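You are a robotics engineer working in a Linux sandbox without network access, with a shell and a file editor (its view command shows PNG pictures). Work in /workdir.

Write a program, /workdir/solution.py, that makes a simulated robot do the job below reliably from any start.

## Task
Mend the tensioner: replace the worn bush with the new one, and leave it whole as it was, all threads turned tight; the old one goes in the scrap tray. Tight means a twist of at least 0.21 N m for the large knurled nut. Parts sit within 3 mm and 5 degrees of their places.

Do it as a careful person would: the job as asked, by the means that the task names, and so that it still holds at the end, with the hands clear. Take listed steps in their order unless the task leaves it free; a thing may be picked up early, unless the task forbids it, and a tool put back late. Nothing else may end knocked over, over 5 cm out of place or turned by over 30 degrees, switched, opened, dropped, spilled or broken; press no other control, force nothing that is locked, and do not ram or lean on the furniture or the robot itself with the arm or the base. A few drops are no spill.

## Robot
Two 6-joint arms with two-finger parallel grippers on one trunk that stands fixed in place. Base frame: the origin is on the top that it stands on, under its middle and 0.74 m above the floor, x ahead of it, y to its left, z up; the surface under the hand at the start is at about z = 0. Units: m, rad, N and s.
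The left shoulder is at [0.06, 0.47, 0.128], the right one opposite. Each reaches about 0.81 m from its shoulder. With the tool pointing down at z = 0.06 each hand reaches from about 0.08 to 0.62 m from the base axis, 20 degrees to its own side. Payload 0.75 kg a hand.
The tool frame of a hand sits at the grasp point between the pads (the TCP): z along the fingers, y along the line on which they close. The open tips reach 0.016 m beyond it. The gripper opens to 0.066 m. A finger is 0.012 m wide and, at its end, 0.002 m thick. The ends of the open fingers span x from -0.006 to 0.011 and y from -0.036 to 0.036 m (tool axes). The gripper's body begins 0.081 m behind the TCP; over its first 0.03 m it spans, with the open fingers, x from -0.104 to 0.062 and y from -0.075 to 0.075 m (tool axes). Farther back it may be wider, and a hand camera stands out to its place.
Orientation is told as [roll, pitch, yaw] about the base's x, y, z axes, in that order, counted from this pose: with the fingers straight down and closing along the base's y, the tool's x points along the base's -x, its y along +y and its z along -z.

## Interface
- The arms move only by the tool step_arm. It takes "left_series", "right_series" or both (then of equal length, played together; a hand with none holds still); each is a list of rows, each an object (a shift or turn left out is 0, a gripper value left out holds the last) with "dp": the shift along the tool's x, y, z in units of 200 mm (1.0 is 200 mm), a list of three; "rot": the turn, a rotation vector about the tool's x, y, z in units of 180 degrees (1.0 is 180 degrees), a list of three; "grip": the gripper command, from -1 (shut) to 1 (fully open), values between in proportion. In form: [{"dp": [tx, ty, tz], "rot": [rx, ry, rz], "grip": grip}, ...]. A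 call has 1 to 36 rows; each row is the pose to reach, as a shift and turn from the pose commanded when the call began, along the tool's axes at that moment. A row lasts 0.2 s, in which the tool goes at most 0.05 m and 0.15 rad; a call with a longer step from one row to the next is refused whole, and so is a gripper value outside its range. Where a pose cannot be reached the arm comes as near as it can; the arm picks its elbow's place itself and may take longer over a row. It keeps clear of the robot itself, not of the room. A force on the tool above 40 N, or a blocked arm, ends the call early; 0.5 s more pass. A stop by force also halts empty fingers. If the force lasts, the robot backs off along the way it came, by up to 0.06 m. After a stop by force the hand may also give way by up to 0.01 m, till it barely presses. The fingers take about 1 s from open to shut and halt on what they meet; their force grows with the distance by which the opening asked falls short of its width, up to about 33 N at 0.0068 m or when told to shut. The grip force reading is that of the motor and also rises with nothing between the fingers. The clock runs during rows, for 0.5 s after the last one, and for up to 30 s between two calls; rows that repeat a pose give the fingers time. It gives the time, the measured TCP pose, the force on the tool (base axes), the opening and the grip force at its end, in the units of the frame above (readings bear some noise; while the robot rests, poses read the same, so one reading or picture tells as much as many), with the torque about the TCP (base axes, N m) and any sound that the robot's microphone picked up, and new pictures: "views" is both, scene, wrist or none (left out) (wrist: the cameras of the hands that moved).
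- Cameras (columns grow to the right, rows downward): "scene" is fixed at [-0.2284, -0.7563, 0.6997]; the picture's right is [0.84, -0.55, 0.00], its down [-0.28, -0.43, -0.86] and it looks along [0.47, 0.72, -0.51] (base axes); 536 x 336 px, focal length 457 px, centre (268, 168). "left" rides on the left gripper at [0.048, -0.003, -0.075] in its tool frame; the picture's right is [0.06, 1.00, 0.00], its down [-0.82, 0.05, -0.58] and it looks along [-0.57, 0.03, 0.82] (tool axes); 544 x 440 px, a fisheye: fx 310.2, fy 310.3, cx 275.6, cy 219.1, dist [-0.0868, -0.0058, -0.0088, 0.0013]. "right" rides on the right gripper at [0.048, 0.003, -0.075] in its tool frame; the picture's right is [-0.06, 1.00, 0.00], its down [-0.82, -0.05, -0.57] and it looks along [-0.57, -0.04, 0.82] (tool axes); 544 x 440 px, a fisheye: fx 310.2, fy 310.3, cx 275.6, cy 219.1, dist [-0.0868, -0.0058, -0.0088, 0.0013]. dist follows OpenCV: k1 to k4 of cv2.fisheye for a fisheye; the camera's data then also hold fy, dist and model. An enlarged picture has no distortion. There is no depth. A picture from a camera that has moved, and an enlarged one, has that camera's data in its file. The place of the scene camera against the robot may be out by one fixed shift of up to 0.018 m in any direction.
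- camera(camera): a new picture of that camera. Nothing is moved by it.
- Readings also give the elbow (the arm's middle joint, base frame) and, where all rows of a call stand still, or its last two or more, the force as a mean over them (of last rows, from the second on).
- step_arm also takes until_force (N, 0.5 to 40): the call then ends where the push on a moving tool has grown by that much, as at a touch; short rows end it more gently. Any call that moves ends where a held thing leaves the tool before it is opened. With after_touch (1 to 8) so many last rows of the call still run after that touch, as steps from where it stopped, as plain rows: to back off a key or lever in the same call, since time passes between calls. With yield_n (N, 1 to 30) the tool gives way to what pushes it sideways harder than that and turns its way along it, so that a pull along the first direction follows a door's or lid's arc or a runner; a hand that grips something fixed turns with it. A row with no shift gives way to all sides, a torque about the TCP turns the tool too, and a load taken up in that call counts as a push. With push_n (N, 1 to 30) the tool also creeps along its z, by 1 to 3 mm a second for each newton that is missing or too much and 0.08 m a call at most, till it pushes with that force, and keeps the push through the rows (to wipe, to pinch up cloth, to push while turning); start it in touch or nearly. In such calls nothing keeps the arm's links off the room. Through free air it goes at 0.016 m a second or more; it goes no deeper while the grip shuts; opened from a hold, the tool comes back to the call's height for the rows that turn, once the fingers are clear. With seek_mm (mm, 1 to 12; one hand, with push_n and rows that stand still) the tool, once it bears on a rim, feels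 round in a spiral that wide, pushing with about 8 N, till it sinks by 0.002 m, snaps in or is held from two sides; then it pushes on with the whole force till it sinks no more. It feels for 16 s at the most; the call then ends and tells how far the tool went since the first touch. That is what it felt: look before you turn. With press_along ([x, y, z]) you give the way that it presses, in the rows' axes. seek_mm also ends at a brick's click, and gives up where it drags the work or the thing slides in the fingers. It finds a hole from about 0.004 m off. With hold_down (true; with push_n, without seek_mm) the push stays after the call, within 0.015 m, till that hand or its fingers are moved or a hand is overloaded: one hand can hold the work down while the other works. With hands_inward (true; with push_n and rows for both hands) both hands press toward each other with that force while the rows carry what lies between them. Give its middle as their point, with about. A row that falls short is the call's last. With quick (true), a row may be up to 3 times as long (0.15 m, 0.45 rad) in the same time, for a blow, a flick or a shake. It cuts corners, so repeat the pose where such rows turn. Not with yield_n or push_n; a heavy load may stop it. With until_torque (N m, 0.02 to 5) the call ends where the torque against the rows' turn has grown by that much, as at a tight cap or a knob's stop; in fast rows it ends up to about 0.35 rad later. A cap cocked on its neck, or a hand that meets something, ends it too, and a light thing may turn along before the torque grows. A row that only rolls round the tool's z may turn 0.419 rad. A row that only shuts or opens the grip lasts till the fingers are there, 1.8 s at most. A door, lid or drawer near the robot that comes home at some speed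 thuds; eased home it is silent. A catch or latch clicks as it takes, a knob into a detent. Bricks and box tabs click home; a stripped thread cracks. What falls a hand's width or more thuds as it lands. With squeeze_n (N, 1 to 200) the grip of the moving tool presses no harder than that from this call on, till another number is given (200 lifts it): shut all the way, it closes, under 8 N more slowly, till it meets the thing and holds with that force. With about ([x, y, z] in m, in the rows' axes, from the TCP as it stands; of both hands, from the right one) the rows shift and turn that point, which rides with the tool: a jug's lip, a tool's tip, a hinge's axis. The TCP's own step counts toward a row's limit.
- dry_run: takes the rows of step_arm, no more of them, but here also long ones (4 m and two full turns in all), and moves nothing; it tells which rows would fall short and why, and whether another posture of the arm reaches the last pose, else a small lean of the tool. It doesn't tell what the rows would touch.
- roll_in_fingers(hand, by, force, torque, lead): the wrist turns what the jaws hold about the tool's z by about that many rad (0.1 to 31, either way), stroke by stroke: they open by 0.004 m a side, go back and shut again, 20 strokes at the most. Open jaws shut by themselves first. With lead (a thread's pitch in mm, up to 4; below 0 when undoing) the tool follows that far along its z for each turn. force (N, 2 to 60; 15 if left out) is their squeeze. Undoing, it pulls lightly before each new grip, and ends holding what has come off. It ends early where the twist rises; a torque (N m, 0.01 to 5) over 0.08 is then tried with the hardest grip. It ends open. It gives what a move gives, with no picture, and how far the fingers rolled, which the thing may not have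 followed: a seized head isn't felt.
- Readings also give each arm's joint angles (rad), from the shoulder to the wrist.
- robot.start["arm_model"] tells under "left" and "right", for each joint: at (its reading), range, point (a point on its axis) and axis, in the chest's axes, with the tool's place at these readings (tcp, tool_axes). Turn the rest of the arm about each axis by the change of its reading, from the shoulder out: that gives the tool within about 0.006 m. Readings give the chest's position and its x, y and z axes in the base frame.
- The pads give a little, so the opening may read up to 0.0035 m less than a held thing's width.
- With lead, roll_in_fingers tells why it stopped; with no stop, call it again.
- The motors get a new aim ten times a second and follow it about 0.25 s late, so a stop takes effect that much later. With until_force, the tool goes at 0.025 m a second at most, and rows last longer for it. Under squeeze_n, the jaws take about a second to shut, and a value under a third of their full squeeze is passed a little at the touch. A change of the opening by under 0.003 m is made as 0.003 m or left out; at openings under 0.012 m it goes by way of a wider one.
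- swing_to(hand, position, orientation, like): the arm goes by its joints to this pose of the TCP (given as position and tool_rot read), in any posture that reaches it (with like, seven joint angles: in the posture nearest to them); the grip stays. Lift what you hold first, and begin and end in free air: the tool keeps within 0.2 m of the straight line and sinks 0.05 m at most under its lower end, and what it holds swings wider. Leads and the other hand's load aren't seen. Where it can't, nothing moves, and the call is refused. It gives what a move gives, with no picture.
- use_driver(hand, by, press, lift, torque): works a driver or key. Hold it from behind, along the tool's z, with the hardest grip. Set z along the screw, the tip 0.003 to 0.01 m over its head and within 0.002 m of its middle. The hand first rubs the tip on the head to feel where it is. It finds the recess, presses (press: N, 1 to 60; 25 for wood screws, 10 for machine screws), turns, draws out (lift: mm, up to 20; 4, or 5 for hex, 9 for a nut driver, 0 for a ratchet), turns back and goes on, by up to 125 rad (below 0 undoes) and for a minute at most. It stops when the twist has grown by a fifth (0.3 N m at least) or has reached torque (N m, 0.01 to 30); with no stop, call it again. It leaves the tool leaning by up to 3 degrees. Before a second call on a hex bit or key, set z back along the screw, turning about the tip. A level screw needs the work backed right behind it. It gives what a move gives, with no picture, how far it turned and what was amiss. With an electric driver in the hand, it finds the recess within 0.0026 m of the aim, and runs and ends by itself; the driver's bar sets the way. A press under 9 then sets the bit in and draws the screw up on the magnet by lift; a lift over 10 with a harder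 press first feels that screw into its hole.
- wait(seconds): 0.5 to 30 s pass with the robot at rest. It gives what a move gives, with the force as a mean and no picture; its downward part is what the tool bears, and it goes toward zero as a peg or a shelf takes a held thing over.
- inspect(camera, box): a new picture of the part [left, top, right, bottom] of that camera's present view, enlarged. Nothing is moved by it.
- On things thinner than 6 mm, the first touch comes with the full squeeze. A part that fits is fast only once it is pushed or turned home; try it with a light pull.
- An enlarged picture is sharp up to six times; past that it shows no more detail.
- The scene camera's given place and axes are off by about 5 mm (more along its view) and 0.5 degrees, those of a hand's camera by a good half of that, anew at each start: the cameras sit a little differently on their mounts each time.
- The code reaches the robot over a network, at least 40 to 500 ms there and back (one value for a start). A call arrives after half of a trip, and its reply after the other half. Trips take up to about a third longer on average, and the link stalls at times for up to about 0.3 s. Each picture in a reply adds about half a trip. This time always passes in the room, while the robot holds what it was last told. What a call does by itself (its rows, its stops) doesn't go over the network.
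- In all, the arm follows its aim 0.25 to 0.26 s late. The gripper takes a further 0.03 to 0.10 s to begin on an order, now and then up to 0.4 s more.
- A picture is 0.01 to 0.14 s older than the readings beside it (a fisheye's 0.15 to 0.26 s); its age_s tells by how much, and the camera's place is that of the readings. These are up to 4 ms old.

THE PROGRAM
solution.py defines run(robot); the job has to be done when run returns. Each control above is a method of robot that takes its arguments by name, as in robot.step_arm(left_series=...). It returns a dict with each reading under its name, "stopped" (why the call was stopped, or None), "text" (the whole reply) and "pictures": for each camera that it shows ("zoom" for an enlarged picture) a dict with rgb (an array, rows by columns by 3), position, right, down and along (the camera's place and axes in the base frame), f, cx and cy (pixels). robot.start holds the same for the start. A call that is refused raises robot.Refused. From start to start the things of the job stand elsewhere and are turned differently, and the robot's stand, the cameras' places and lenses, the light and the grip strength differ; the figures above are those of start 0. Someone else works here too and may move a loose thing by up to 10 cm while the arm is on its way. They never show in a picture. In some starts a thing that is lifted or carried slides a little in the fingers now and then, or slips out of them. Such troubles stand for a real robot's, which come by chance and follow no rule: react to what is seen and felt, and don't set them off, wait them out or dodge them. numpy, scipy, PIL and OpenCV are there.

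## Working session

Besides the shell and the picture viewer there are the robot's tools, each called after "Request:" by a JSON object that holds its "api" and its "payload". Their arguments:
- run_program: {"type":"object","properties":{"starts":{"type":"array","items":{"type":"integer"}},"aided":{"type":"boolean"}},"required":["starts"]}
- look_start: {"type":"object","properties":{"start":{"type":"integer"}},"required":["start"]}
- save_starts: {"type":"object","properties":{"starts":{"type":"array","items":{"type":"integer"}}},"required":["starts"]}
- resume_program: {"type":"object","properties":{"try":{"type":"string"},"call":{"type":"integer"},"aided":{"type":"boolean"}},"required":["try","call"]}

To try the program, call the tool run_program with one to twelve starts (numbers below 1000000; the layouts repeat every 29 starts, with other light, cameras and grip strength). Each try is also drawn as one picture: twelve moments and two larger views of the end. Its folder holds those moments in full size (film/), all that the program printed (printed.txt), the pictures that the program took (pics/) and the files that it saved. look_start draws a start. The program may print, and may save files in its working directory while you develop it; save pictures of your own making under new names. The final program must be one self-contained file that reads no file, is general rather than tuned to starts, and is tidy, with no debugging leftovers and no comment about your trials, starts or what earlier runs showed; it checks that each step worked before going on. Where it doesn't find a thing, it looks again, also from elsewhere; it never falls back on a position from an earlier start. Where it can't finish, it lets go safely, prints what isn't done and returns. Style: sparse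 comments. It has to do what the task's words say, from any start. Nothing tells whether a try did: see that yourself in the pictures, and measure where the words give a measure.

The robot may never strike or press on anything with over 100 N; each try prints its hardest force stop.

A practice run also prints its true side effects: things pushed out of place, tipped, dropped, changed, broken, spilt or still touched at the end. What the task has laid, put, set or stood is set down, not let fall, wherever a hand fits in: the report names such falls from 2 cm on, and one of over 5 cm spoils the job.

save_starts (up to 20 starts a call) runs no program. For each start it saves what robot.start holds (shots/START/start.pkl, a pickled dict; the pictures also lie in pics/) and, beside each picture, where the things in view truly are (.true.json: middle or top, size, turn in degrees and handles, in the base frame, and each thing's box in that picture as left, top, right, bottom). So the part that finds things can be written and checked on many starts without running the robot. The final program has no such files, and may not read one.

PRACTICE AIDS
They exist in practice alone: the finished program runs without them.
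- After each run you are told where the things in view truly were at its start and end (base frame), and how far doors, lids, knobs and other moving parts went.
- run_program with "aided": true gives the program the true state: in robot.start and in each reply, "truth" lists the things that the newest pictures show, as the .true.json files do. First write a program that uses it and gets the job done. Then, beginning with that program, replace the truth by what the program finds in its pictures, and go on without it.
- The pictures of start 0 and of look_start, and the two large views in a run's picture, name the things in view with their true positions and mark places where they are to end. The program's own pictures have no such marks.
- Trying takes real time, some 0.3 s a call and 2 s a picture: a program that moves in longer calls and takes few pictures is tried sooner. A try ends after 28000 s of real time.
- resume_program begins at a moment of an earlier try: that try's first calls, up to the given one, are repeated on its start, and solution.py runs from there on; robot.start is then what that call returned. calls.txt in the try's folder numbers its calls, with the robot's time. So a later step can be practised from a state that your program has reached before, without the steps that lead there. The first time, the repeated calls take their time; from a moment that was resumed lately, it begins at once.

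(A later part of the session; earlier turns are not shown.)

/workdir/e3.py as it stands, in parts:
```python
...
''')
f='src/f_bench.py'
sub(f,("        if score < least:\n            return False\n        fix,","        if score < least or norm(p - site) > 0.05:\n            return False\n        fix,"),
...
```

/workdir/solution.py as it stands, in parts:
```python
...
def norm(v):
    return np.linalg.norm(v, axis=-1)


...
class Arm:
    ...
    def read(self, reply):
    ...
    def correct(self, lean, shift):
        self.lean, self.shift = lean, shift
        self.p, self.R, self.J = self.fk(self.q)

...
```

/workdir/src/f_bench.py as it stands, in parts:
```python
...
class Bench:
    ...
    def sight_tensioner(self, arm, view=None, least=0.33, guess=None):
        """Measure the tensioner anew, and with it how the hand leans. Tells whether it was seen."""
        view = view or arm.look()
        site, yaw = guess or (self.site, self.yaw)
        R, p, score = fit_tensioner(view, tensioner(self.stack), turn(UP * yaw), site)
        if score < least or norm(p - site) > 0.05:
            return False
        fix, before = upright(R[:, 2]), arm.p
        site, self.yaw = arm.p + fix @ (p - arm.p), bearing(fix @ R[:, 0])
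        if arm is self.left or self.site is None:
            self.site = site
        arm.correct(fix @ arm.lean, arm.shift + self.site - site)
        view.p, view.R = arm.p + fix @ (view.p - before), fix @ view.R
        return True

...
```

```bash
cd /workdir && cat src/a_base.py src/b_shapes.py src/c_view.py
```

```text
"""Replace the tensioner's worn bush with the new one and put the worn one in the scrap tray."""
from contextlib import suppress
from functools import partial

import cv2
import numpy as np
from scipy.spatial import KDTree
from scipy.spatial.transform import Rotation

MM = 1e-3
UP = np.array([0.0, 0.0, 1.0])
EYE = np.eye(3)


class Failed(Exception):
    pass


def expect(fine, complaint):
    if not fine:
        raise Failed(complaint)


def turn(w):
    return Rotation.from_rotvec(w).as_matrix()


def turn_of(R):
    return Rotation.from_matrix(R).as_rotvec()


def ortho(M):
    u, _, v = np.linalg.svd(M)
    return u @ v


def norm(v):
    return np.linalg.norm(v, axis=-1)


def unit(v):
    return v / (norm(v)[..., None] + 1e-12)


def flat(angle):
    return np.array([np.cos(angle), np.sin(angle), 0.0])


def bearing(v):
    return np.arctan2(v[1], v[0])


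def wrap(angle):
    return (angle + np.pi) % (2 * np.pi) - np.pi


def grid(span, step, heights=(0,)):
    g = np.arange(-span, span + step / 2, step)
    return np.stack(np.meshgrid(g, g, heights), -1).reshape(-1, 3)


def spacing(points, others, most):
    """The level distance from each point to the nearest of the others, counted up to most."""
    return np.minimum(KDTree(others[:, :2]).query(points[:, :2], distance_upper_bound=most)[0], most)


def upright(axis):
    """The least turn that stands this axis up."""
    w = np.cross(axis, UP)
    return turn(unit(w) * np.arctan2(norm(w), axis[2]))


def tool(heading, tilt=0.0):
    """Tool axes with the fingers down, raised by tilt toward heading, and closing level across it."""
    return turn(UP * heading) @ turn([0, -tilt, 0]) @ np.diag([-1.0, 1.0, -1.0])


# ---------------------------------------------------------------- shapes

class Shape:
    """Round pieces (radius, foot, top, chamfer, bore radius, y) in mm along z, on a plate if given.

    With slant the whole is tipped toward x and rests on z = 0, its first piece's middle over the origin.
    """

    def __init__(self, *pieces, plate=None, slant=0.0):
        self.pieces = np.array([p + (0,) * (6 - len(p)) for p in pieces], float) * MM
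        self.plate, self.R = plate, turn([0, slant, 0])
        r, foot, top = self.pieces[:, :3].T
        middles, half = np.outer((foot + top) / 2, self.R[:, 2]), (top - foot) / 2
        sunk = half * abs(np.cos(slant)) + r * np.sin(slant) - middles[:, 2]
        self.shift = np.array([-middles[0, 0], 0, sunk.max() if slant else 0])
        self.middles, self.sizes = middles + self.shift, np.hypot(r, half)
        self.middle = self.middles.mean(0)

    def edges(self, eye):
        """Points and tangents of the edges seen from eye, with the number of their piece (plate: -1)."""
        eye, out = self.R.T @ (eye - self.shift), []

        def add(P, T, k):
            out.append((P, np.broadcast_to(T, P.shape), np.full(len(P), k)))

        for k, (r, foot, top, ch, bore, y) in enumerate(self.pieces):
            mid = np.array([0, y, 0])
            to = eye - mid
            a = bearing(to) + np.linspace(0, 2 * np.pi, int(18 + r / MM * 1.6), endpoint=False)
            outward, along = np.c_[np.cos(a), np.sin(a), 0 * a], np.c_[-np.sin(a), np.cos(a), 0 * a]
            toward = outward @ to
            for end, way in ((top, 1), (foot, -1)):
                shown = np.full(len(a), (eye[2] - end) * way > 0)
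                rings = [(r, end - way * ch, shown | (toward > r)), (r - ch, end, shown | (toward > r) & (way > 0))]
                if bore:
                    rings += [(bore + ch, end, shown), (bore, end - way * ch, shown & (toward < bore))]
                for radius, z, seen in rings:
                    add(mid + outward[seen] * radius + UP * z, along[seen], k)
            if norm(to[:2]) > 1.3 * r:
                for side in (-1, 1):
                    z = np.arange(foot + 2 * MM, top - 1.9 * MM, 2.5 * MM)
                    add(mid + r * flat(bearing(to) + side * np.arccos(r / norm(to[:2]))) + np.outer(z, UP), UP, k)
        if self.plate:
            half = np.array(self.plate) * MM
            for axis, side in ((0, -1), (0, 1), (1, -1), (1, 1)):
                s = np.arange(-half[1 - axis] + 4 * MM, half[1 - axis] - 3 * MM, 2.5 * MM)
                z = 0 if eye[axis] * side > half[axis] else half[2]
                add(np.outer(s, EYE[1 - axis]) + EYE[axis] * side * half[axis] + UP * z, EYE[1 - axis], -1)
        P, T, K = (np.concatenate(x) for x in zip(*out))
        seen = ~self.hides(P, eye, K)
        return P[seen] @ self.R.T + self.shift, T[seen] @ self.R.T, K[seen]

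    def hides(self, P, eye, K=-1):
        hidden, D = np.zeros(len(P), bool), eye - P
        dz = np.where(abs(D[:, 2]) < 1e-6, 1e-6, D[:, 2])
        for k, (r, foot, top, ch, bore, y) in enumerate(self.pieces):
            Q = P[:, :2] - [0, y]
            t0, t1 = np.sort([(foot + ch / 2 - P[:, 2]) / dz, (top - ch / 2 - P[:, 2]) / dz], axis=0)
            t0, t1 = np.maximum(t0, 0), np.minimum(t1, 1)
            t = np.clip(-(Q * D[:, :2]).sum(1) / (D[:, :2] ** 2 + 1e-12).sum(1), t0, t1)
            in_bore = (K == k) & (norm(Q) < bore + ch / 2)
            hidden |= (t1 > t0) & (norm(Q + t[:, None] * D[:, :2]) < r - ch / 2) & ~in_bore
        return hidden


PLATE = (35, 60, 11.5)
BOLTS = [(5, 11.5, 17, 0.6, 2.2, y) for y in (-48, 48)]
SPINDLE = [(5, 59, 87, 1), (8, 24, 60, 1)]
PULLEY = [(29, 44, 50, 0.8, 11), (29, 24, 30, 0.8), (20, 30, 44, 0.8)]
BUSH = [(16, 24, 33, 0.8, 8.25), (11, 0, 24.5, 0.8, 8.25)]
COLLAR, NUT = [(15, 0, 10, 0.8, 5.5)], [(16, 0, 14, 1, 5)]
LYING, HEADLONG = np.radians(78), np.pi


def raised(pieces, level):
    return [(r, foot + level / MM, top + level / MM, *rest) for r, foot, top, *rest in pieces]


def tensioner(stack):
    """The tensioner with these parts on its spindle."""
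    parts = [piece for part in stack for piece in raised(part.pieces, part.level)]
    return Shape(*SPINDLE, *BOLTS, *PULLEY, *parts, plate=PLATE)


# ---------------------------------------------------------------- pictures

MIDDLE = np.array([0.15, 0, 0])
BENCH = grid(0.25, 0.01) + MIDDLE
CLIPPED = np.log(251)
TINTS = np.array([[1, 0, 1 / 3], [-1, 1, 1 / 3], [0, -1, 1 / 3]], 'f4')


class View:
    """A picture with its camera, whose place and lean may be corrected; covers tells what the hand hides."""

    def __init__(self, picture, place=None, lean=EYE, covers=None):
        self.rgb = picture['rgb']
        self.p = np.array(picture['position'], float) if place is None else place
        self.R = lean @ ortho(np.column_stack([picture['right'], picture['down'], picture['along']]))
        self.f = np.array([picture['f'], picture.get('fy', picture['f'])])
        self.c = np.array([picture['cx'], picture['cy']]) - 0.5
        self.dist = picture.get('dist')
        self.size = np.array(self.rgb.shape[1::-1])
        self.covers = covers
        self.log = np.log(cv2.GaussianBlur(self.rgb.astype('f4'), (0, 0), 0.9) + 8)
        self.white, self.tint = self.log[..., 2] > CLIPPED - 0.07, None

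    def balance(self, table):
        """Tell colours against the table's, which is measured here if not given, and return that."""
        soft = cv2.GaussianBlur(self.log, (0, 0), 0.8)
        if table is None:
            some = self.sample(self.project(BENCH[self.shows(BENCH)]), soft)
            yellow = some[:, 1] - some[:, 2]
            warm = some[(some.max(1) < CLIPPED) & (yellow > np.median(yellow) - 0.06)]
            table = np.median((warm if len(warm) > 30 else some) @ TINTS, 0)
        for k in (1, 0):
            # a clipped channel is filled in as the table would have it
            clipped = (soft[..., k] > CLIPPED) & ~self.white
            soft[..., k] = np.maximum(soft[..., k], (soft[..., k + 1] + table[k]) * clipped)
        tint = soft @ TINTS
        some = tint[::4, ::4].reshape(-1, 3)
        alike = some[(norm(some[:, :2] - table[:2]) < 0.05) & (some[:, 2] > table[2] - 0.9)]
        self.tint = tint - (np.median(alike, 0) if len(alike) > 0.1 * len(some) else table)
        return table

    def colour(self, name):
        """From -1 to 1, how surely each pixel has this colour. Ground is the table, the tray or the plate."""
        red, yellow, light = np.moveaxis(self.tint, 2, 0)
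        dark = np.maximum(-light, 0)
        shade = np.clip(2.6 * red + 3.6 * yellow, 0, dark + 0.1)
        table = np.minimum(0.065 - np.hypot(red - 0.13 * shade, yellow - 0.18 * shade), (1.05 - dark) / 4)
        tray = np.minimum(red - np.maximum(0.2, 0.55 * dark - 0.1), 0.15 - yellow)
        brass = np.minimum(yellow - 0.12 * dark - 0.14, 0.4 - red)
        green = -red - 0.09
        ground = np.max([table, tray, np.minimum(green, yellow - 1.2 * red - 0.07)], 0)
        dull = -np.maximum(ground, brass)
        margin = {'table': table, 'ground': ground, 'green': green, 'red': tray, 'brass': brass,
                  'brown': np.minimum(dull, red + 0.02), 'grey': np.minimum(dull, 0.05 - red)}[name]
        return np.clip(margin / 0.03, -1, 1).astype('f4') * (~self.white | (name == 'grey'))

    def plan(self, name, G):
        """That colour at the points of a square grid; 0 where they are out of sight."""
        side = int(np.sqrt(len(G)))
        return (self.sample(self.project(G), self.colour(name)) * self.shows(G)).reshape(side, side)

    def search(self, name, half, near, span, cell=2 * MM, where=None, any_shape=False):
        """Three (score, place, yaw) for a level ring or oblong of this colour and half size on open ground."""
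        G, K = grid(span + 1.4 * max(half), cell) + near, grid(round(1.5 * max(half) / cell + 9) * cell, cell)
        inside, side = self.plan(name, G), int(np.sqrt(len(K)))
        around = self.plan('ground' if any_shape or name == 'brown' else 'table', G)

        def mean(image, on, least=0.7):
            kernel = (on / on.sum()).reshape(side, side)
            return (cv2.filter2D(image, -1, kernel) / np.maximum(cv2.filter2D(abs(image), -1, kernel), least)).ravel()
        yaws, scores = np.radians(np.arange(-90, 90, 6) if len(half) == 2 else [0]), []
        for yaw in yaws:
            rim = (abs(K @ turn(UP * yaw))[:, :2] - half).max(1) if len(half) == 2 else norm(K) - half
            if any_shape:
                core = mean(np.maximum(inside, 0), rim < 0, 1)
                scores.append(0.2 * core + 0.8 * np.minimum(3 * core - 0.1, mean(around, abs(rim - 0.014) < 0.005)))
            else:
                core = mean(inside, (rim < -1.5 * MM) & (rim > -0.45 * max(half)))
                scores.append(np.minimum(0.6 * core + 0.4 * mean(around, abs(rim - 0.01) < 0.005), 2 * core))
        score, found = np.where((norm(G - near) < span) & (where(G) if where else True), np.max(scores, 0), -1), []
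        for _ in range(3):
            i = score.argmax()
            found.append((score[i], G[i], yaws[np.argmax([s[i] for s in scores])]))
            score[norm(G - G[i]) < 1.5 * max(half)] = -1
        return found

    def project(self, P):
        C = (P - self.p) @ self.R
        if self.dist is None:
            return C[..., :2] / np.maximum(C[..., 2:], 1e-4) * self.f + self.c
        r = norm(C[..., :2])[..., None] + 1e-12
        t = np.minimum(np.arctan2(r, C[..., 2:]), 1.4)
        return C[..., :2] / r * t * np.polyval([*self.dist[::-1], 1], t * t) * self.f + self.c

    def shows(self, P):
        uv = self.project(P)
        ok = ((uv > 3) & (uv < self.size - 4)).all(-1)
        if self.dist is not None:
            ok &= norm(uv - self.c) < 0.92 * self.f[0]
        return ok & ~self.covers(P - self.p) if self.covers else ok

    def sample(self, uv, image=None):
        image = self.log if image is None else image
        n = uv.size // 2
        rows = np.resize(uv.astype('f4'), (-(-n // 1024), 1024, 2))
        out = cv2.remap(image, rows, None, cv2.INTER_LINEAR, borderMode=cv2.BORDER_REPLICATE)
        return out.reshape((-1,) + image.shape[2:])[:n].reshape(uv.shape[:-1] + image.shape[2:])

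    def scale(self, p):
        return self.f[0] / norm(p - self.p)

    def outline(self, shape, R, p, only=None):
        """The shape's visible edge points at this pose, their pixels and their normals there."""
        P, T, K = shape.edges(R.T @ (self.p - p))
        W = P @ R.T + p
        ok = self.shows(W) & (True if only is None else only(K))
        P, W, T, K = P[ok], W[ok], T[ok], K[ok]
        uv = self.project(W)
        d = unit(self.project(W + T @ R.T * 1e-5) - uv)
        return P, K, uv, np.c_[d[:, 1], -d[:, 0]]

    def bears_out(self, shape, R, p, name):
        """Tells whether the shape at this pose is in plain sight, has this colour and stands out from the ground."""
        P = self.outline(shape, R, p)[0]
        if len(P) < 0.7 * len(shape.edges(R.T @ (self.p - p))[0]):
            return False
        ring = p + R @ shape.middle + np.array([self.R @ flat(a) for a in np.arange(0, 6.2, 0.2)]) * 0.03
        ground = self.sample(self.project(ring), self.colour('ground')) * self.shows(ring)
        body = self.sample(self.project((0.8 * P + 0.2 * shape.middle) @ R.T + p), self.colour(name))
        return body.mean() > -0.2 and ground.mean() > 0.2

    def strength(self, uv, n, gap, image=None):
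        g = norm(self.sample(uv + gap * n, image) - self.sample(uv - gap * n, image))
        return g * g / (g * g + 0.15 ** 2)

    def slide(self, shape, R, p, shifts, step, only=None):
        """For each shift, how well the shape then lies on the picture's edges."""
        P, _, uv, n = self.outline(shape, R, p, only)
        if len(P) < 12:
            return np.zeros(len(shifts))
        every = len(P) // 120 + 1
        W, n = (P @ R.T + p)[::every] + shifts[:, None], n[::every]
        blur = max(0.5, 0.4 * step * self.scale(p))
        image, uv, gap = cv2.GaussianBlur(self.log, (0, 0), blur), self.project(W), 1 + blur
        s = self.strength(uv, n, gap, image) - self.strength(uv, n[:, ::-1] * [1, -1], gap, image)
        return (s * self.shows(W)).mean(1)

    def across(self, p, span, step, depths=(0,)):
        """Shifts of p across the line of sight, at these depths along it."""
        z = unit(p - self.p)
        x = unit(np.cross(self.R[:, 1], z))
        return grid(span, step, depths) @ np.array([x, np.cross(z, x), z])

    def crossings(self, uv, n, reach):
        """Offsets along n and strengths of the four clearest edges near each point."""
        k = np.arange(-np.ceil(reach) - 2, np.ceil(reach) + 2.1)
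        line = uv[:, None] + k[:, None] * n[:, None]
        t = n[:, None, ::-1] * [1.5, -1.5]
        profile = (self.sample(line - t) + self.sample(line) + self.sample(line + t)) / 3
        g = norm(profile[:, 2:] - profile[:, :-2])
        a, b, c = g[:, :-2], g[:, 1:-1], g[:, 2:]
        off = k[2:-2] + 0.5 * (a - c) / np.minimum(a - 2 * b + c, -1e-6)
        peak = np.where((b >= a) & (b > c), b * b / (b * b + 0.1 ** 2), 0)
        best = np.argsort(-peak, 1)[:, :4]
        return np.take_along_axis(off, best, 1), np.take_along_axis(peak, best, 1)

    def fit(self, shape, R, p, reaches, prior, only=None):
        """Pull the shape onto the picture's edges. prior: rotation, place and their six spreads in its axes."""
        R0, p0, spread = prior
        axes = np.kron(np.eye(2), R0)
        stiff = axes @ np.diag(1 / np.square(spread)) @ axes.T
        score = 0.0
        for reach in reaches:
            P, _, uv, n = self.outline(shape, R, p, only)
            if len(P) < 12:
                return R, p, 0.0
            px = MM * self.scale(p)
            off, peak = self.crossings(uv, n, max(3, reach * px))
            Q = P @ R.T
            J = np.column_stack([((self.project(Q + p + 1e-6 * a) - uv) * n).sum(1) * 1e6 for a in EYE])
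            J = np.hstack([J, np.cross(Q, J)])
            x, pull = np.zeros(6), np.r_[p0 - p, turn_of(R0 @ R.T)]
            for sigma in np.maximum(np.geomspace(0.5, 0.2, 6) * reach * px, 0.8):
                e = off - (J @ x)[:, None]
                w = peak * np.exp(-0.5 * (e / sigma) ** 2)
                score = w.max(1).mean()
                w = w / (w.sum(1, keepdims=True) + 0.3) / (0.7 * px) ** 2
                x += np.linalg.solve(J.T @ (J * w.sum(1)[:, None]) + stiff, J.T @ (w * e).sum(1) + stiff @ (pull - x))
            R, p = turn(x[3:]) @ R, p + x[:3]
        return R, p, score


def match_hue(view, hue, inside, outside, shifts):
    """For each shift, how well the points inside have the hue and the points outside do not."""
    score = 0.0
    for P, sign in ((inside, 0.5), (outside, -0.5)):
        W = P + shifts[:, None]
        score = score + sign * (view.sample(view.project(W), hue) * view.shows(W)).sum(1) / max(len(P), 1)
    return score


def fit_tensioner(view, shape, R, p):
    """The tensioner's pose in a hand's picture, from a guess good to some centimetres."""
    green, G = view.colour('green'), grid(0.075, 0.0075, [0.012])
    rim = np.maximum(abs(G[:, 0]) - 0.035, abs(G[:, 1]) - 0.06)
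    R1, p1 = R, p
    for span, step, yaws in ((0.05, 0.005, [0]), (0.008, 0.002, np.radians([-8, -4, 0, 4, 8]))):
        on = (rim < -MM) & ~shape.hides(G, R.T @ (view.p - p1))
        off = ~on & (rim < 0.012) & (abs(rim) > MM)
        D, Rs = grid(span, step) @ R.T, [R @ turn(UP * yaw) for yaw in yaws]
        score = np.array([match_hue(view, green, G[on] @ r.T + p1, G[off] @ r.T + p1, D) for r in Rs])
        i, j = np.unravel_index(score.argmax(), score.shape)
        R1, p1 = Rs[i], p1 + D[j]
    prior = (R, p, [0.03, 0.03, 0.015, 0.06, 0.06, 0.06])
    R2, p2, _ = view.fit(shape, R1, p1, [6, 4, 2], prior, lambda k: k < 0)

    def likely(R, p, span, step, depths, count):
        D = view.across(p + UP * 0.05, span, step, np.linspace(-span, span, depths))
        score = view.slide(shape, R, p, D, step, lambda k: (k >= 0) & (k != 2) & (k != 3))
        for _ in range(count):
            d = D[score.argmax()]
            score[norm(D - d) < 0.012] = -1
            yield R, p + d

    def merit(fit):
        return fit[2] - 20 * norm(fit[1] - p) ** 2
    tries = [t for start in ((R, p), (R1, p1), (R2, p2)) for t in likely(*start, 0.012, 1.5 * MM, 5, 1)]
    lean = turn(np.cross(R2[:, 2], tries[-1][1] - p2) / 0.04)
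    tries += [(R, p), (R2, p2), (lean @ R2, p2 + 0.012 * (R2 - lean @ R2)[:, 2])]
    fits = [view.fit(shape, *t, [4, 2.5, 1.2], prior) for t in tries]
    if max(map(merit, fits)) < 0.52:
        fits += [view.fit(shape, *t, [6, 4, 2.5, 1.2], prior) for t in likely(R, p, 0.033, 3 * MM, 7, 12)]
    return view.fit(shape, *max(fits, key=merit)[:2], [2, 1, 0.6], prior)


def fit_part(view, shape, R, p, spread):
    """The pose of a loose part, from a guess good to these spreads."""
    prior, tries = (R, p, spread), []
    for depth in np.linspace(-1.5, 1.5, 5) * spread[2]:
        D = view.across(p + R @ shape.middles[0], 7 * MM, MM, [depth])
        start = p + D[np.argmax(view.slide(shape, R, p, D, MM))]
        tries.append(view.fit(shape, R, start, [2, 1.2, 0.7], prior))
    return max(tries, key=lambda f: f[2] - 0.01 * ((f[1] - p) @ R[:, 2] / spread[2]) ** 2)
```

```bash
cd /workdir && cat src/d_hand.py src/e_arm.py; cat mk.sh exp_full.py S.py; cat t25.py
```

```text
# ---------------------------------------------------------------- the hand's own shape

def finger_corners(width):
    """Outer edge, tip and inner edge of the +y finger, in the tool frame."""
    return np.array([[11.9, 11.3, -4], [8.5, 0, 16], [-1.8, 0, 16], [-10.1, 0, -34]]) * MM + [0, width / 2, 0]


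def hand_cover(R, camera, width, balls=()):
    """Tells which sight lines (base axes) from the camera's place in the tool meet a finger or a held ball."""
    walls = []
    for side in (-1, 1):
        V = finger_corners(width) * [1, side, 1] - camera
        N = unit(np.cross(V[:-1], V[1:]))
        walls.append(N * np.sign(N @ V.mean(0))[:, None] @ R.T)

    def covers(D):
        D = unit(D)
        hidden = (D @ walls[0].T > -0.012).all(-1) | (D @ walls[1].T > -0.012).all(-1) | (D @ R[:, 2] < 0.4)
        for ball in balls:
            hidden |= norm(np.cross(D, R @ (ball[:3] - camera))) < ball[3] + MM
        return hidden
    return covers


def camera_shift(view, R, p, width):
    """How far the hand's camera sits off its given place (tool axes), from the fingers' outline."""
    P, T = [], []
    for side in (-1, 1):
        c = finger_corners(width) * [1, side, 1]
        for a, b, t0, t1 in ((c[0], c[1], 0.1, 0.9), (c[1], c[2], 0.15, 0.85), (c[2], c[3], 0.04, 0.5)):
            P += [a + t * (b - a) for t in np.linspace(t0, t1, 12)]
            T += [(b - a) * side] * 12
    W = np.array(P) @ R.T + p
    d = unit(view.project(W + np.array(T) @ R.T * 1e-3) - view.project(W))
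    n = np.c_[d[:, 1], -d[:, 0]]
    grey, best = view.log.mean(2), np.zeros(3)
    for span, step, gap in ((12, 1, 3), (1.5, 0.25, 1.2), (0.5, 0.1, 1)):
        g = np.arange(-span, span + step / 2, step) * MM
        S = best + np.stack(np.meshgrid(g, g, g), -1).reshape(-1, 3)
        uv = view.project(W - (S @ R.T)[:, None])
        light = np.exp(grey) if step < 1 else grey
        contrast = view.sample(uv - gap * n, light) - view.sample(uv + gap * n, light)
        score = np.tanh(contrast / (60 if step < 1 else 0.6)).mean(1)
        best = S[np.argmax(score)]
    return best


def clearance(p, R, width, balls):
    """The least gap between the hand at this pose and these balls (x, y, z, radius)."""
    w = width / MM / 2
    x0, x1, y, z0, z1 = np.array([(-4, 11, w + 7, -2, 16), (-12, 19, w + 16, -28, -2), (-22, 28, w + 25, -75, -28),
                                  (-25, 30, 75, -108, -75), (36, 62, 12, -90, -65), (-104, 0, 22, -145, -105),
                                  (-35, 35, 35, -220, -108)]).T * MM
    C = ((balls[:, :3] - p) @ R)[:, None]
    return (norm(C - np.clip(C, np.c_[x0, -y, z0], np.c_[x1, y, z1])) - balls[:, 3:]).min()


# ---------------------------------------------------------------- arms

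JOINTS = [0, 1, 3, 4, 5, 6]
SLACK = np.array([3, 12, 6, 2, 2, 2]) * 1e-3
SAG = np.array([0, 12, 4, 0, 4, 0]) * 1e-3
STIFFNESS = np.array([80, 270, 230, 60, 90, 10])
OPEN = 0.066


class Arm:
    """One arm. Joint friction leaves each joint SLACK short of its aim; the moves make up for that.

    lean and shift correct the hand's axes and place as read.
    """

    def __init__(self, robot, side):
        self.robot, self.side, self.sign = robot, side, -1 if side == 'left' else 1
        start = robot.start
        model, chest = start['arm_model'][side], np.array(start['chest position'])
        self.q0 = np.array(model['at'])[JOINTS]
        self.points = np.array(model['point'])[JOINTS] + chest
        self.axes = unit(np.array(model['axis'])[JOINTS])
        self.p0, self.R0 = np.array(model['tcp']) + chest, ortho(np.array(model['tool_axes']).T)
        self.shoulder = self.points[1] * [1, 1, 0]
        self.lean, self.shift, self.held, self.table, self.knocks = EYE, np.zeros(3), None, None, 0
        self.read(start)
        self.aim, self.trust = self.q.copy(), 0.0
        self.lens = View(start['pictures'][side])
        self.mount = self.R.T @ self.lens.R
        self.camera = self.R.T @ (self.lens.p - self.p) + camera_shift(self.lens, self.R, self.p, self.width)

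    def fk(self, q):
        R, t, axes, points = EYE, np.zeros(3), [], []
        for a, p, d in zip(self.axes, self.points, q - self.q0):
            axes.append(R @ a)
            points.append(R @ p + t)
            r = turn(a * d)
            R, t = R @ r, t + R @ (p - r @ p)
        p = R @ self.p0 + t
        J = np.vstack([np.cross(axes, p - np.array(points)).T, np.array(axes).T])
        return p + self.shift, self.lean @ R @ self.R0, J

    def ik(self, p, R, q):
        w = np.array([1, 1, 1, 0.2, 0.2, 0.2])
        for _ in range(40):
            p1, R1, J = self.fk(q)
            J = J * w[:, None]
            d = np.linalg.solve(J.T @ J + 1e-5 * np.eye(6), J.T @ (np.r_[p - p1, turn_of(R @ R1.T)] * w))
            q = q + d * 0.3 / max(0.3, abs(d).max())
            if abs(d).max() < 1e-5:
                break
        return q

    def facing(self, p):
        return bearing(p - self.shoulder)

    def distance(self, p):
        """How far the arm has to reach; places behind the mast count as too far."""
        return norm((p - self.shoulder)[..., :2]) + (p[..., 0] < 0.08) * (p[..., 1] * self.sign > 0)

    def read(self, reply):
        r = {k[len(self.side) + 1:]: v for k, v in reply.items() if k.startswith(self.side + '_')}
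        q = np.array(r['joint angles'])[JOINTS]
        p, R, J = self.fk(q)
        R_read = self.lean @ Rotation.from_euler('xyz', r['tool_rot']).as_matrix() @ tool(0)
        w = 1 / np.array([0.3, 0.3, 0.3, 1, 1, 1])
        e = np.r_[(r['position'] + self.shift - p) * w[:3], turn_of(R_read @ R.T), np.zeros(6)]
        self.q = q + np.linalg.lstsq(np.vstack([J * w[:, None], np.eye(6) / 0.6]), e, rcond=None)[0]
        self.p, self.R, self.J = self.fk(self.q)
        self.width, self.torque = r['gripper_width'], np.array(r['torque'])

    def correct(self, lean, shift):
        self.lean, self.shift = lean, shift
        self.p, self.R, self.J = self.fk(self.q)

    def play(self, rows, aim, **options):
        """Play rows that end at this joint aim; tells why the arm was stopped, if it was."""
        try:
            reply = self.robot.step_arm(**{self.side + '_series': rows}, **options)
        except self.robot.Refused as refusal:
            raise Failed('a move of the %s arm was refused: %s' % (self.side, refusal))
        self.read(reply)
        stopped = reply['stopped'] or 'out of reach' in reply['text']
        self.knocks += 'the force on the tool' in str(stopped)
        if stopped:
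            self.aim, self.trust = self.q + SAG, 0.0
        else:
            self.aim = aim if abs(aim - self.q).max() < 0.15 else self.ik(*self.fk(aim)[:2], self.q)
        if self.slipped():
            raise Failed('the %s slipped out of the fingers' % self.held.name)
        return stopped

    def slipped(self):
        return self.held and self.width < self.held.width - 7 * MM

    def send(self, aims):
        for i in range(0, len(aims), 36):
            p0, R0, _ = self.fk(self.aim)
            rows = [{'dp': (R0.T @ self.lean @ (p - p0) / 0.2).tolist(), 'rot': (turn_of(R0.T @ R) / np.pi).tolist()}
                    for p, R, _ in map(self.fk, aims[i:i + 36])]
            stopped = self.play(rows, aims[i:i + 36][-1])
            if stopped:
                return stopped

    def follow(self, path):
        """Go through these joint readings in free air, and learn from what is missed at the end."""
        aims, q, lead = [], self.q, np.clip(self.aim - self.q, -SLACK, SLACK)
        load, way = self.aim - self.q - lead, np.zeros(6)
        for i, q1 in enumerate(path, 1):
            moves = abs(q1 - q) > 2e-4 / len(path)
            way = np.where(moves, np.sign(q1 - q), way)
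            lead, q = np.where(moves, way * SLACK, lead), q1
            aims.append(q + lead + load * (1 - i / len(path)))
        stopped = self.send(aims + aims[-1:])
        if not stopped:
            self.aim = self.aim - (q - self.q) * (1 - self.trust) * (way != 0)
            self.trust = 0.5
        return stopped

    def move(self, p, R, step=0.03):
        w = turn_of(R @ self.R.T)
        n = int(max(1, np.ceil(norm(p - self.p) / step), np.ceil(norm(w) / 0.1)))
        path = [self.q]
        for t in np.arange(1, n + 1) / n:
            path.append(self.ik(self.p + (p - self.p) * t, turn(w * t) @ self.R, path[-1]))
        return norm(self.fk(path[-1])[0] - p) > 0.01 or self.follow(path[1:])

    def goto(self, p, R=None, tries=1, step=0.03):
        R = self.R if R is None else R
        for left in range(tries, -1, -1):
            if self.move(p, R, step):
                return False
            miss = max(norm((self.p - p) * [1, 1, 0.6]), 0.066 * norm(turn_of(R @ self.R.T)))
            if miss < (0.8 * MM if left > 1 else 3.5 * MM):
                break
        return norm(self.p - p) < 6 * MM

    def posture(self, p, R):
        """Joint readings for this pose, with the elbow up and the wrist not flipped."""
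        facing, heading, tilt = self.facing(p), bearing(R[:, 1]) - np.pi / 2, np.arccos(np.clip(-R[2, 2], -1, 1))
        return self.ik(p, R, np.array([self.sign * facing, 0.2, 1.7, 0, 1.2 - 1.4 * tilt,
                                       self.sign * wrap(facing - heading)]))

    def bend(self, p, R):
        """Go to this pose by the joints."""
        q = self.posture(p, R)
        if norm(self.fk(q)[0] - p) > 0.01:
            return False
        ends = [self.fk(self.q + (q - self.q) * t) for t in np.linspace(0, 1, 9)]
        n = 8 * max(max(norm(a[0] - b[0]) / 0.035, norm(turn_of(a[1] @ b[1].T)) / 0.12) for a, b in zip(ends, ends[1:]))
        return not self.follow(np.linspace(self.q, q, int(n) + 2)[1:]) and norm(self.p - p) < 0.012

    def roll(self, angle, step=0.4, **options):
        """Turn about the tool's z; more than zero is clockwise as seen from behind the hand."""
        n = int(np.ceil(abs(angle) / step))
        rows = [{'rot': [0, 0, angle * min(i, n) / n / np.pi]} for i in range(1, n + 2)]
        return self.play(rows, self.aim + np.eye(6)[5] * angle * self.sign, **options)

    def grip(self, width):
        self.play([{'grip': float(np.clip(2 * width / OPEN - 1, -1, 1))}], self.aim)

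    def stroke(self, line, R, step, force=0.0, twist=0.0):
        """One step up or down the line with this force. The wrist stays slack, so the work can guide the hand."""
        d = self.ik(self.p + UP * step, self.R, self.q) - self.q
        aim = self.ik(np.r_[line[:2], self.p[2]], R, self.q) + d
        d[3:5] = np.clip(aim - self.q, -abs(d) - 0.001, abs(d) + 0.001)[3:5]
        aim[3:5] = (self.q + d)[3:5]
        aim += np.sign(d) * [0, 1, 1, 0, 1, 0] * SLACK
        aim += np.r_[self.J[2, :3] * force / STIFFNESS[:3], 0, 0, twist]
        n = int(abs(aim - self.aim).max() / 0.1) + 2
        return self.send(list(np.linspace(self.aim, aim, n + 1)[1:]))

    def drive(self, z, most, step=3 * MM):
        """Go straight up or down to z, pushing harder while blocked, up to most. Tells whether it got there."""
        line, R, force, way = self.p, self.R, 0.0, np.sign(z - self.p[2])
        for _ in range(60):
            left = (z - self.p[2]) * way
            if left < MM:
                return True
            if self.stroke(line, R, way * min(step, left), way * force):
                return False
            gain = left - (z - self.p[2]) * way
            if gain < 0.5 * min(step, left):
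                if force >= most:
                    return False
                force = min(force + max(2.0, most / 8), most)
            elif gain > 1.5 * step:
                force = max(force - 3, 0.0)
        return False

    def press(self, force):
        self.send([self.aim + self.J[:3].T @ force / STIFFNESS * t for t in (0.3, 0.6, 1, 1)])

    def relax(self):
        self.send([(self.aim + self.q) / 2, self.q, self.q])

    def look(self, at=None, radius=0.0, past_load=True):
        """A picture from this hand, enlarged round the place at if one is given."""
        self.lens.R, self.lens.p = self.R @ self.mount, self.p + self.R @ self.camera
        if at is None:
            picture = self.robot.camera(camera=self.side)['pictures'][self.side]
        else:
            half = np.clip(radius * self.lens.scale(at), 46, 200)
            u, v = np.clip(self.lens.project(at), half, self.lens.size - half)
            box = [int(x) for x in (u - half, v - half, u + half, v + half)]
            picture = self.robot.inspect(camera=self.side, box=box)['pictures']['zoom']
        load = self.held.bulk() if self.held and past_load else ()
        view = View(picture, self.lens.p, self.lean, hand_cover(self.R, self.camera, self.width, load))
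        self.table = view.balance(self.table)
        return view


#!/bin/bash
cat src/*.py devrun.py ${1:-exp1.py} > solution.py
import traceback
def run(robot):
  global Job
  J=begin(robot); Job=lambda r: J
  try: _run(RB)
  except Exception as e: dbg(traceback.format_exc()); print(repr(e))
  finally: dbg('===== end',RB.n,RB.last['time_s']); RB.save()
#!/usr/bin/env python3
import sys,glob,re
cap=int(sys.argv[2]) if len(sys.argv)>2 else 600
for d in sorted(glob.glob('runs/%s*'%sys.argv[1])):
    out=[]
    for l in open(d+'/dbg.txt'):
        if not re.match(r'##|STOP|REACH|\w*Error',l) or re.search('torque|left the tool',l): continue
        l=re.sub(r' +',' ',l.strip().replace('## ','').replace('new bush','B').replace('worn bush','W').replace('[ ','['))
        if not l.startswith('twist'): l=re.sub(r'\.\d*','',l)
        if l.startswith(('STOP','REACH')): l=' '.join(l.split()[:2])
        l=l.replace(' slipped out of the fingers',' slipped')[:52]
        key=re.sub(r'[-\d ]','',l)
        if key in [o[0] for o in out[-2:]] and l.startswith(('STOP','REACH')): continue
        out.append((key,l))
    s='|'.join(o[1] for o in out)
    print(d[5:].replace('_start','_'),s[:cap]+('...' if len(s)>cap else ''))
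from off import *
import re
rows=[]
for run in runs('052')+runs('058')+runs('045')+runs('043'):
    St=pickle.load(open(f'runs/{run}/states.pkl','rb')); txt=open(f'runs/{run}/dbg.txt').read()
    c={m[1]:int(m[2]) for m in re.finditer(r'===== (\w+) call (\d+)',txt)}
    if 'fit_bush' not in c: continue
    b=pickle.loads(St[c['scrap_bush']]); site=b['rest']['site']
    seg=txt[txt.index('===== scrap_bush'):txt.index('===== fit_bush')]
    m=re.search(r'close worn bush True r',seg)
    if not m or 'close worn bush True l' in seg[:m.start()]: continue
    s=re.findall(r'sight v\d+ worn bush (\w+) \[(.*?)\] (?:\[(.*?)\])?',seg[:m.start()]); f=lambda t:np.array(t.split(),float)
    d=(f(s[-1][1])+f(s[-1][2])-f(s[0][1])); R=turn(UP*bearing(site-[0.06,-0.47,0]))
    rows.append([*(d@R)[:2],*(b['arms'][1]['shift']*1e3@R),s[0][0]=='False'])
R=np.array(rows); ok=norm(R[:,:2])<25; print(len(R),ok.sum(),'along across | shift along across z | firstfail'); print(R[ok].mean(0)); print(R[ok].std(0)); print(R[R[:,5]>0]); print(np.corrcoef(R[ok].T)[:2])
```

```bash
cd /workdir && python3 - <<'E'
import re
p='src/f_bench.py'; s=open(p).read()
old="""        arm.correct(fix @ arm.lean, arm.shift + self.site - site)
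"""
new="""        near = norm(arm.p - site) < 0.2
        arm.correct(fix @ arm.lean, arm.shift + (self.site - site) * [1, 1, near])
"""
assert s.count(old)==1
open(p,'w').write(s.replace(old,new))
E
grep -n "sight_tensioner" devrun.py | head; ./mk.sh exp_full.py && python3 -c "import ast;ast.parse(open('solution.py').read())" && echo ok; cat exp_fail.py
```

```text
ok
RNG=np.random.default_rng(); FIRED={}
_st=Arm.send
def send(A,aims):
    k=FIRED.get('step')
    if k and FIRED[k]>0:
        FIRED[k]-=1
        if FIRED[k]==0: raise Failed('PRACTICE fault in '+k)
    return _st(A,aims)
Arm.send=send
_see2=Job.see_through
def see2(J,step):
    k=FIRED['step']=step.__name__
    FIRED[k]=int(RNG.integers(1,{'look_round':7,'take_off_nut':45,'take_off_collar':24,'take_out_bush':75,'scrap_bush':24,'fit_bush':95,'fit_collar':60,'fit_nut':95}[k])) if RNG.random()<0.5 else 0
    return _see2(J,step)
Job.see_through=see2
import traceback
def run(robot):
  global Job
  J=begin(robot); Job=lambda r: J
  try: _run(RB)
  except Exception as e: dbg(traceback.format_exc()); print(repr(e))
  finally: dbg('===== end',RB.n,RB.last['time_s']); RB.save()
```

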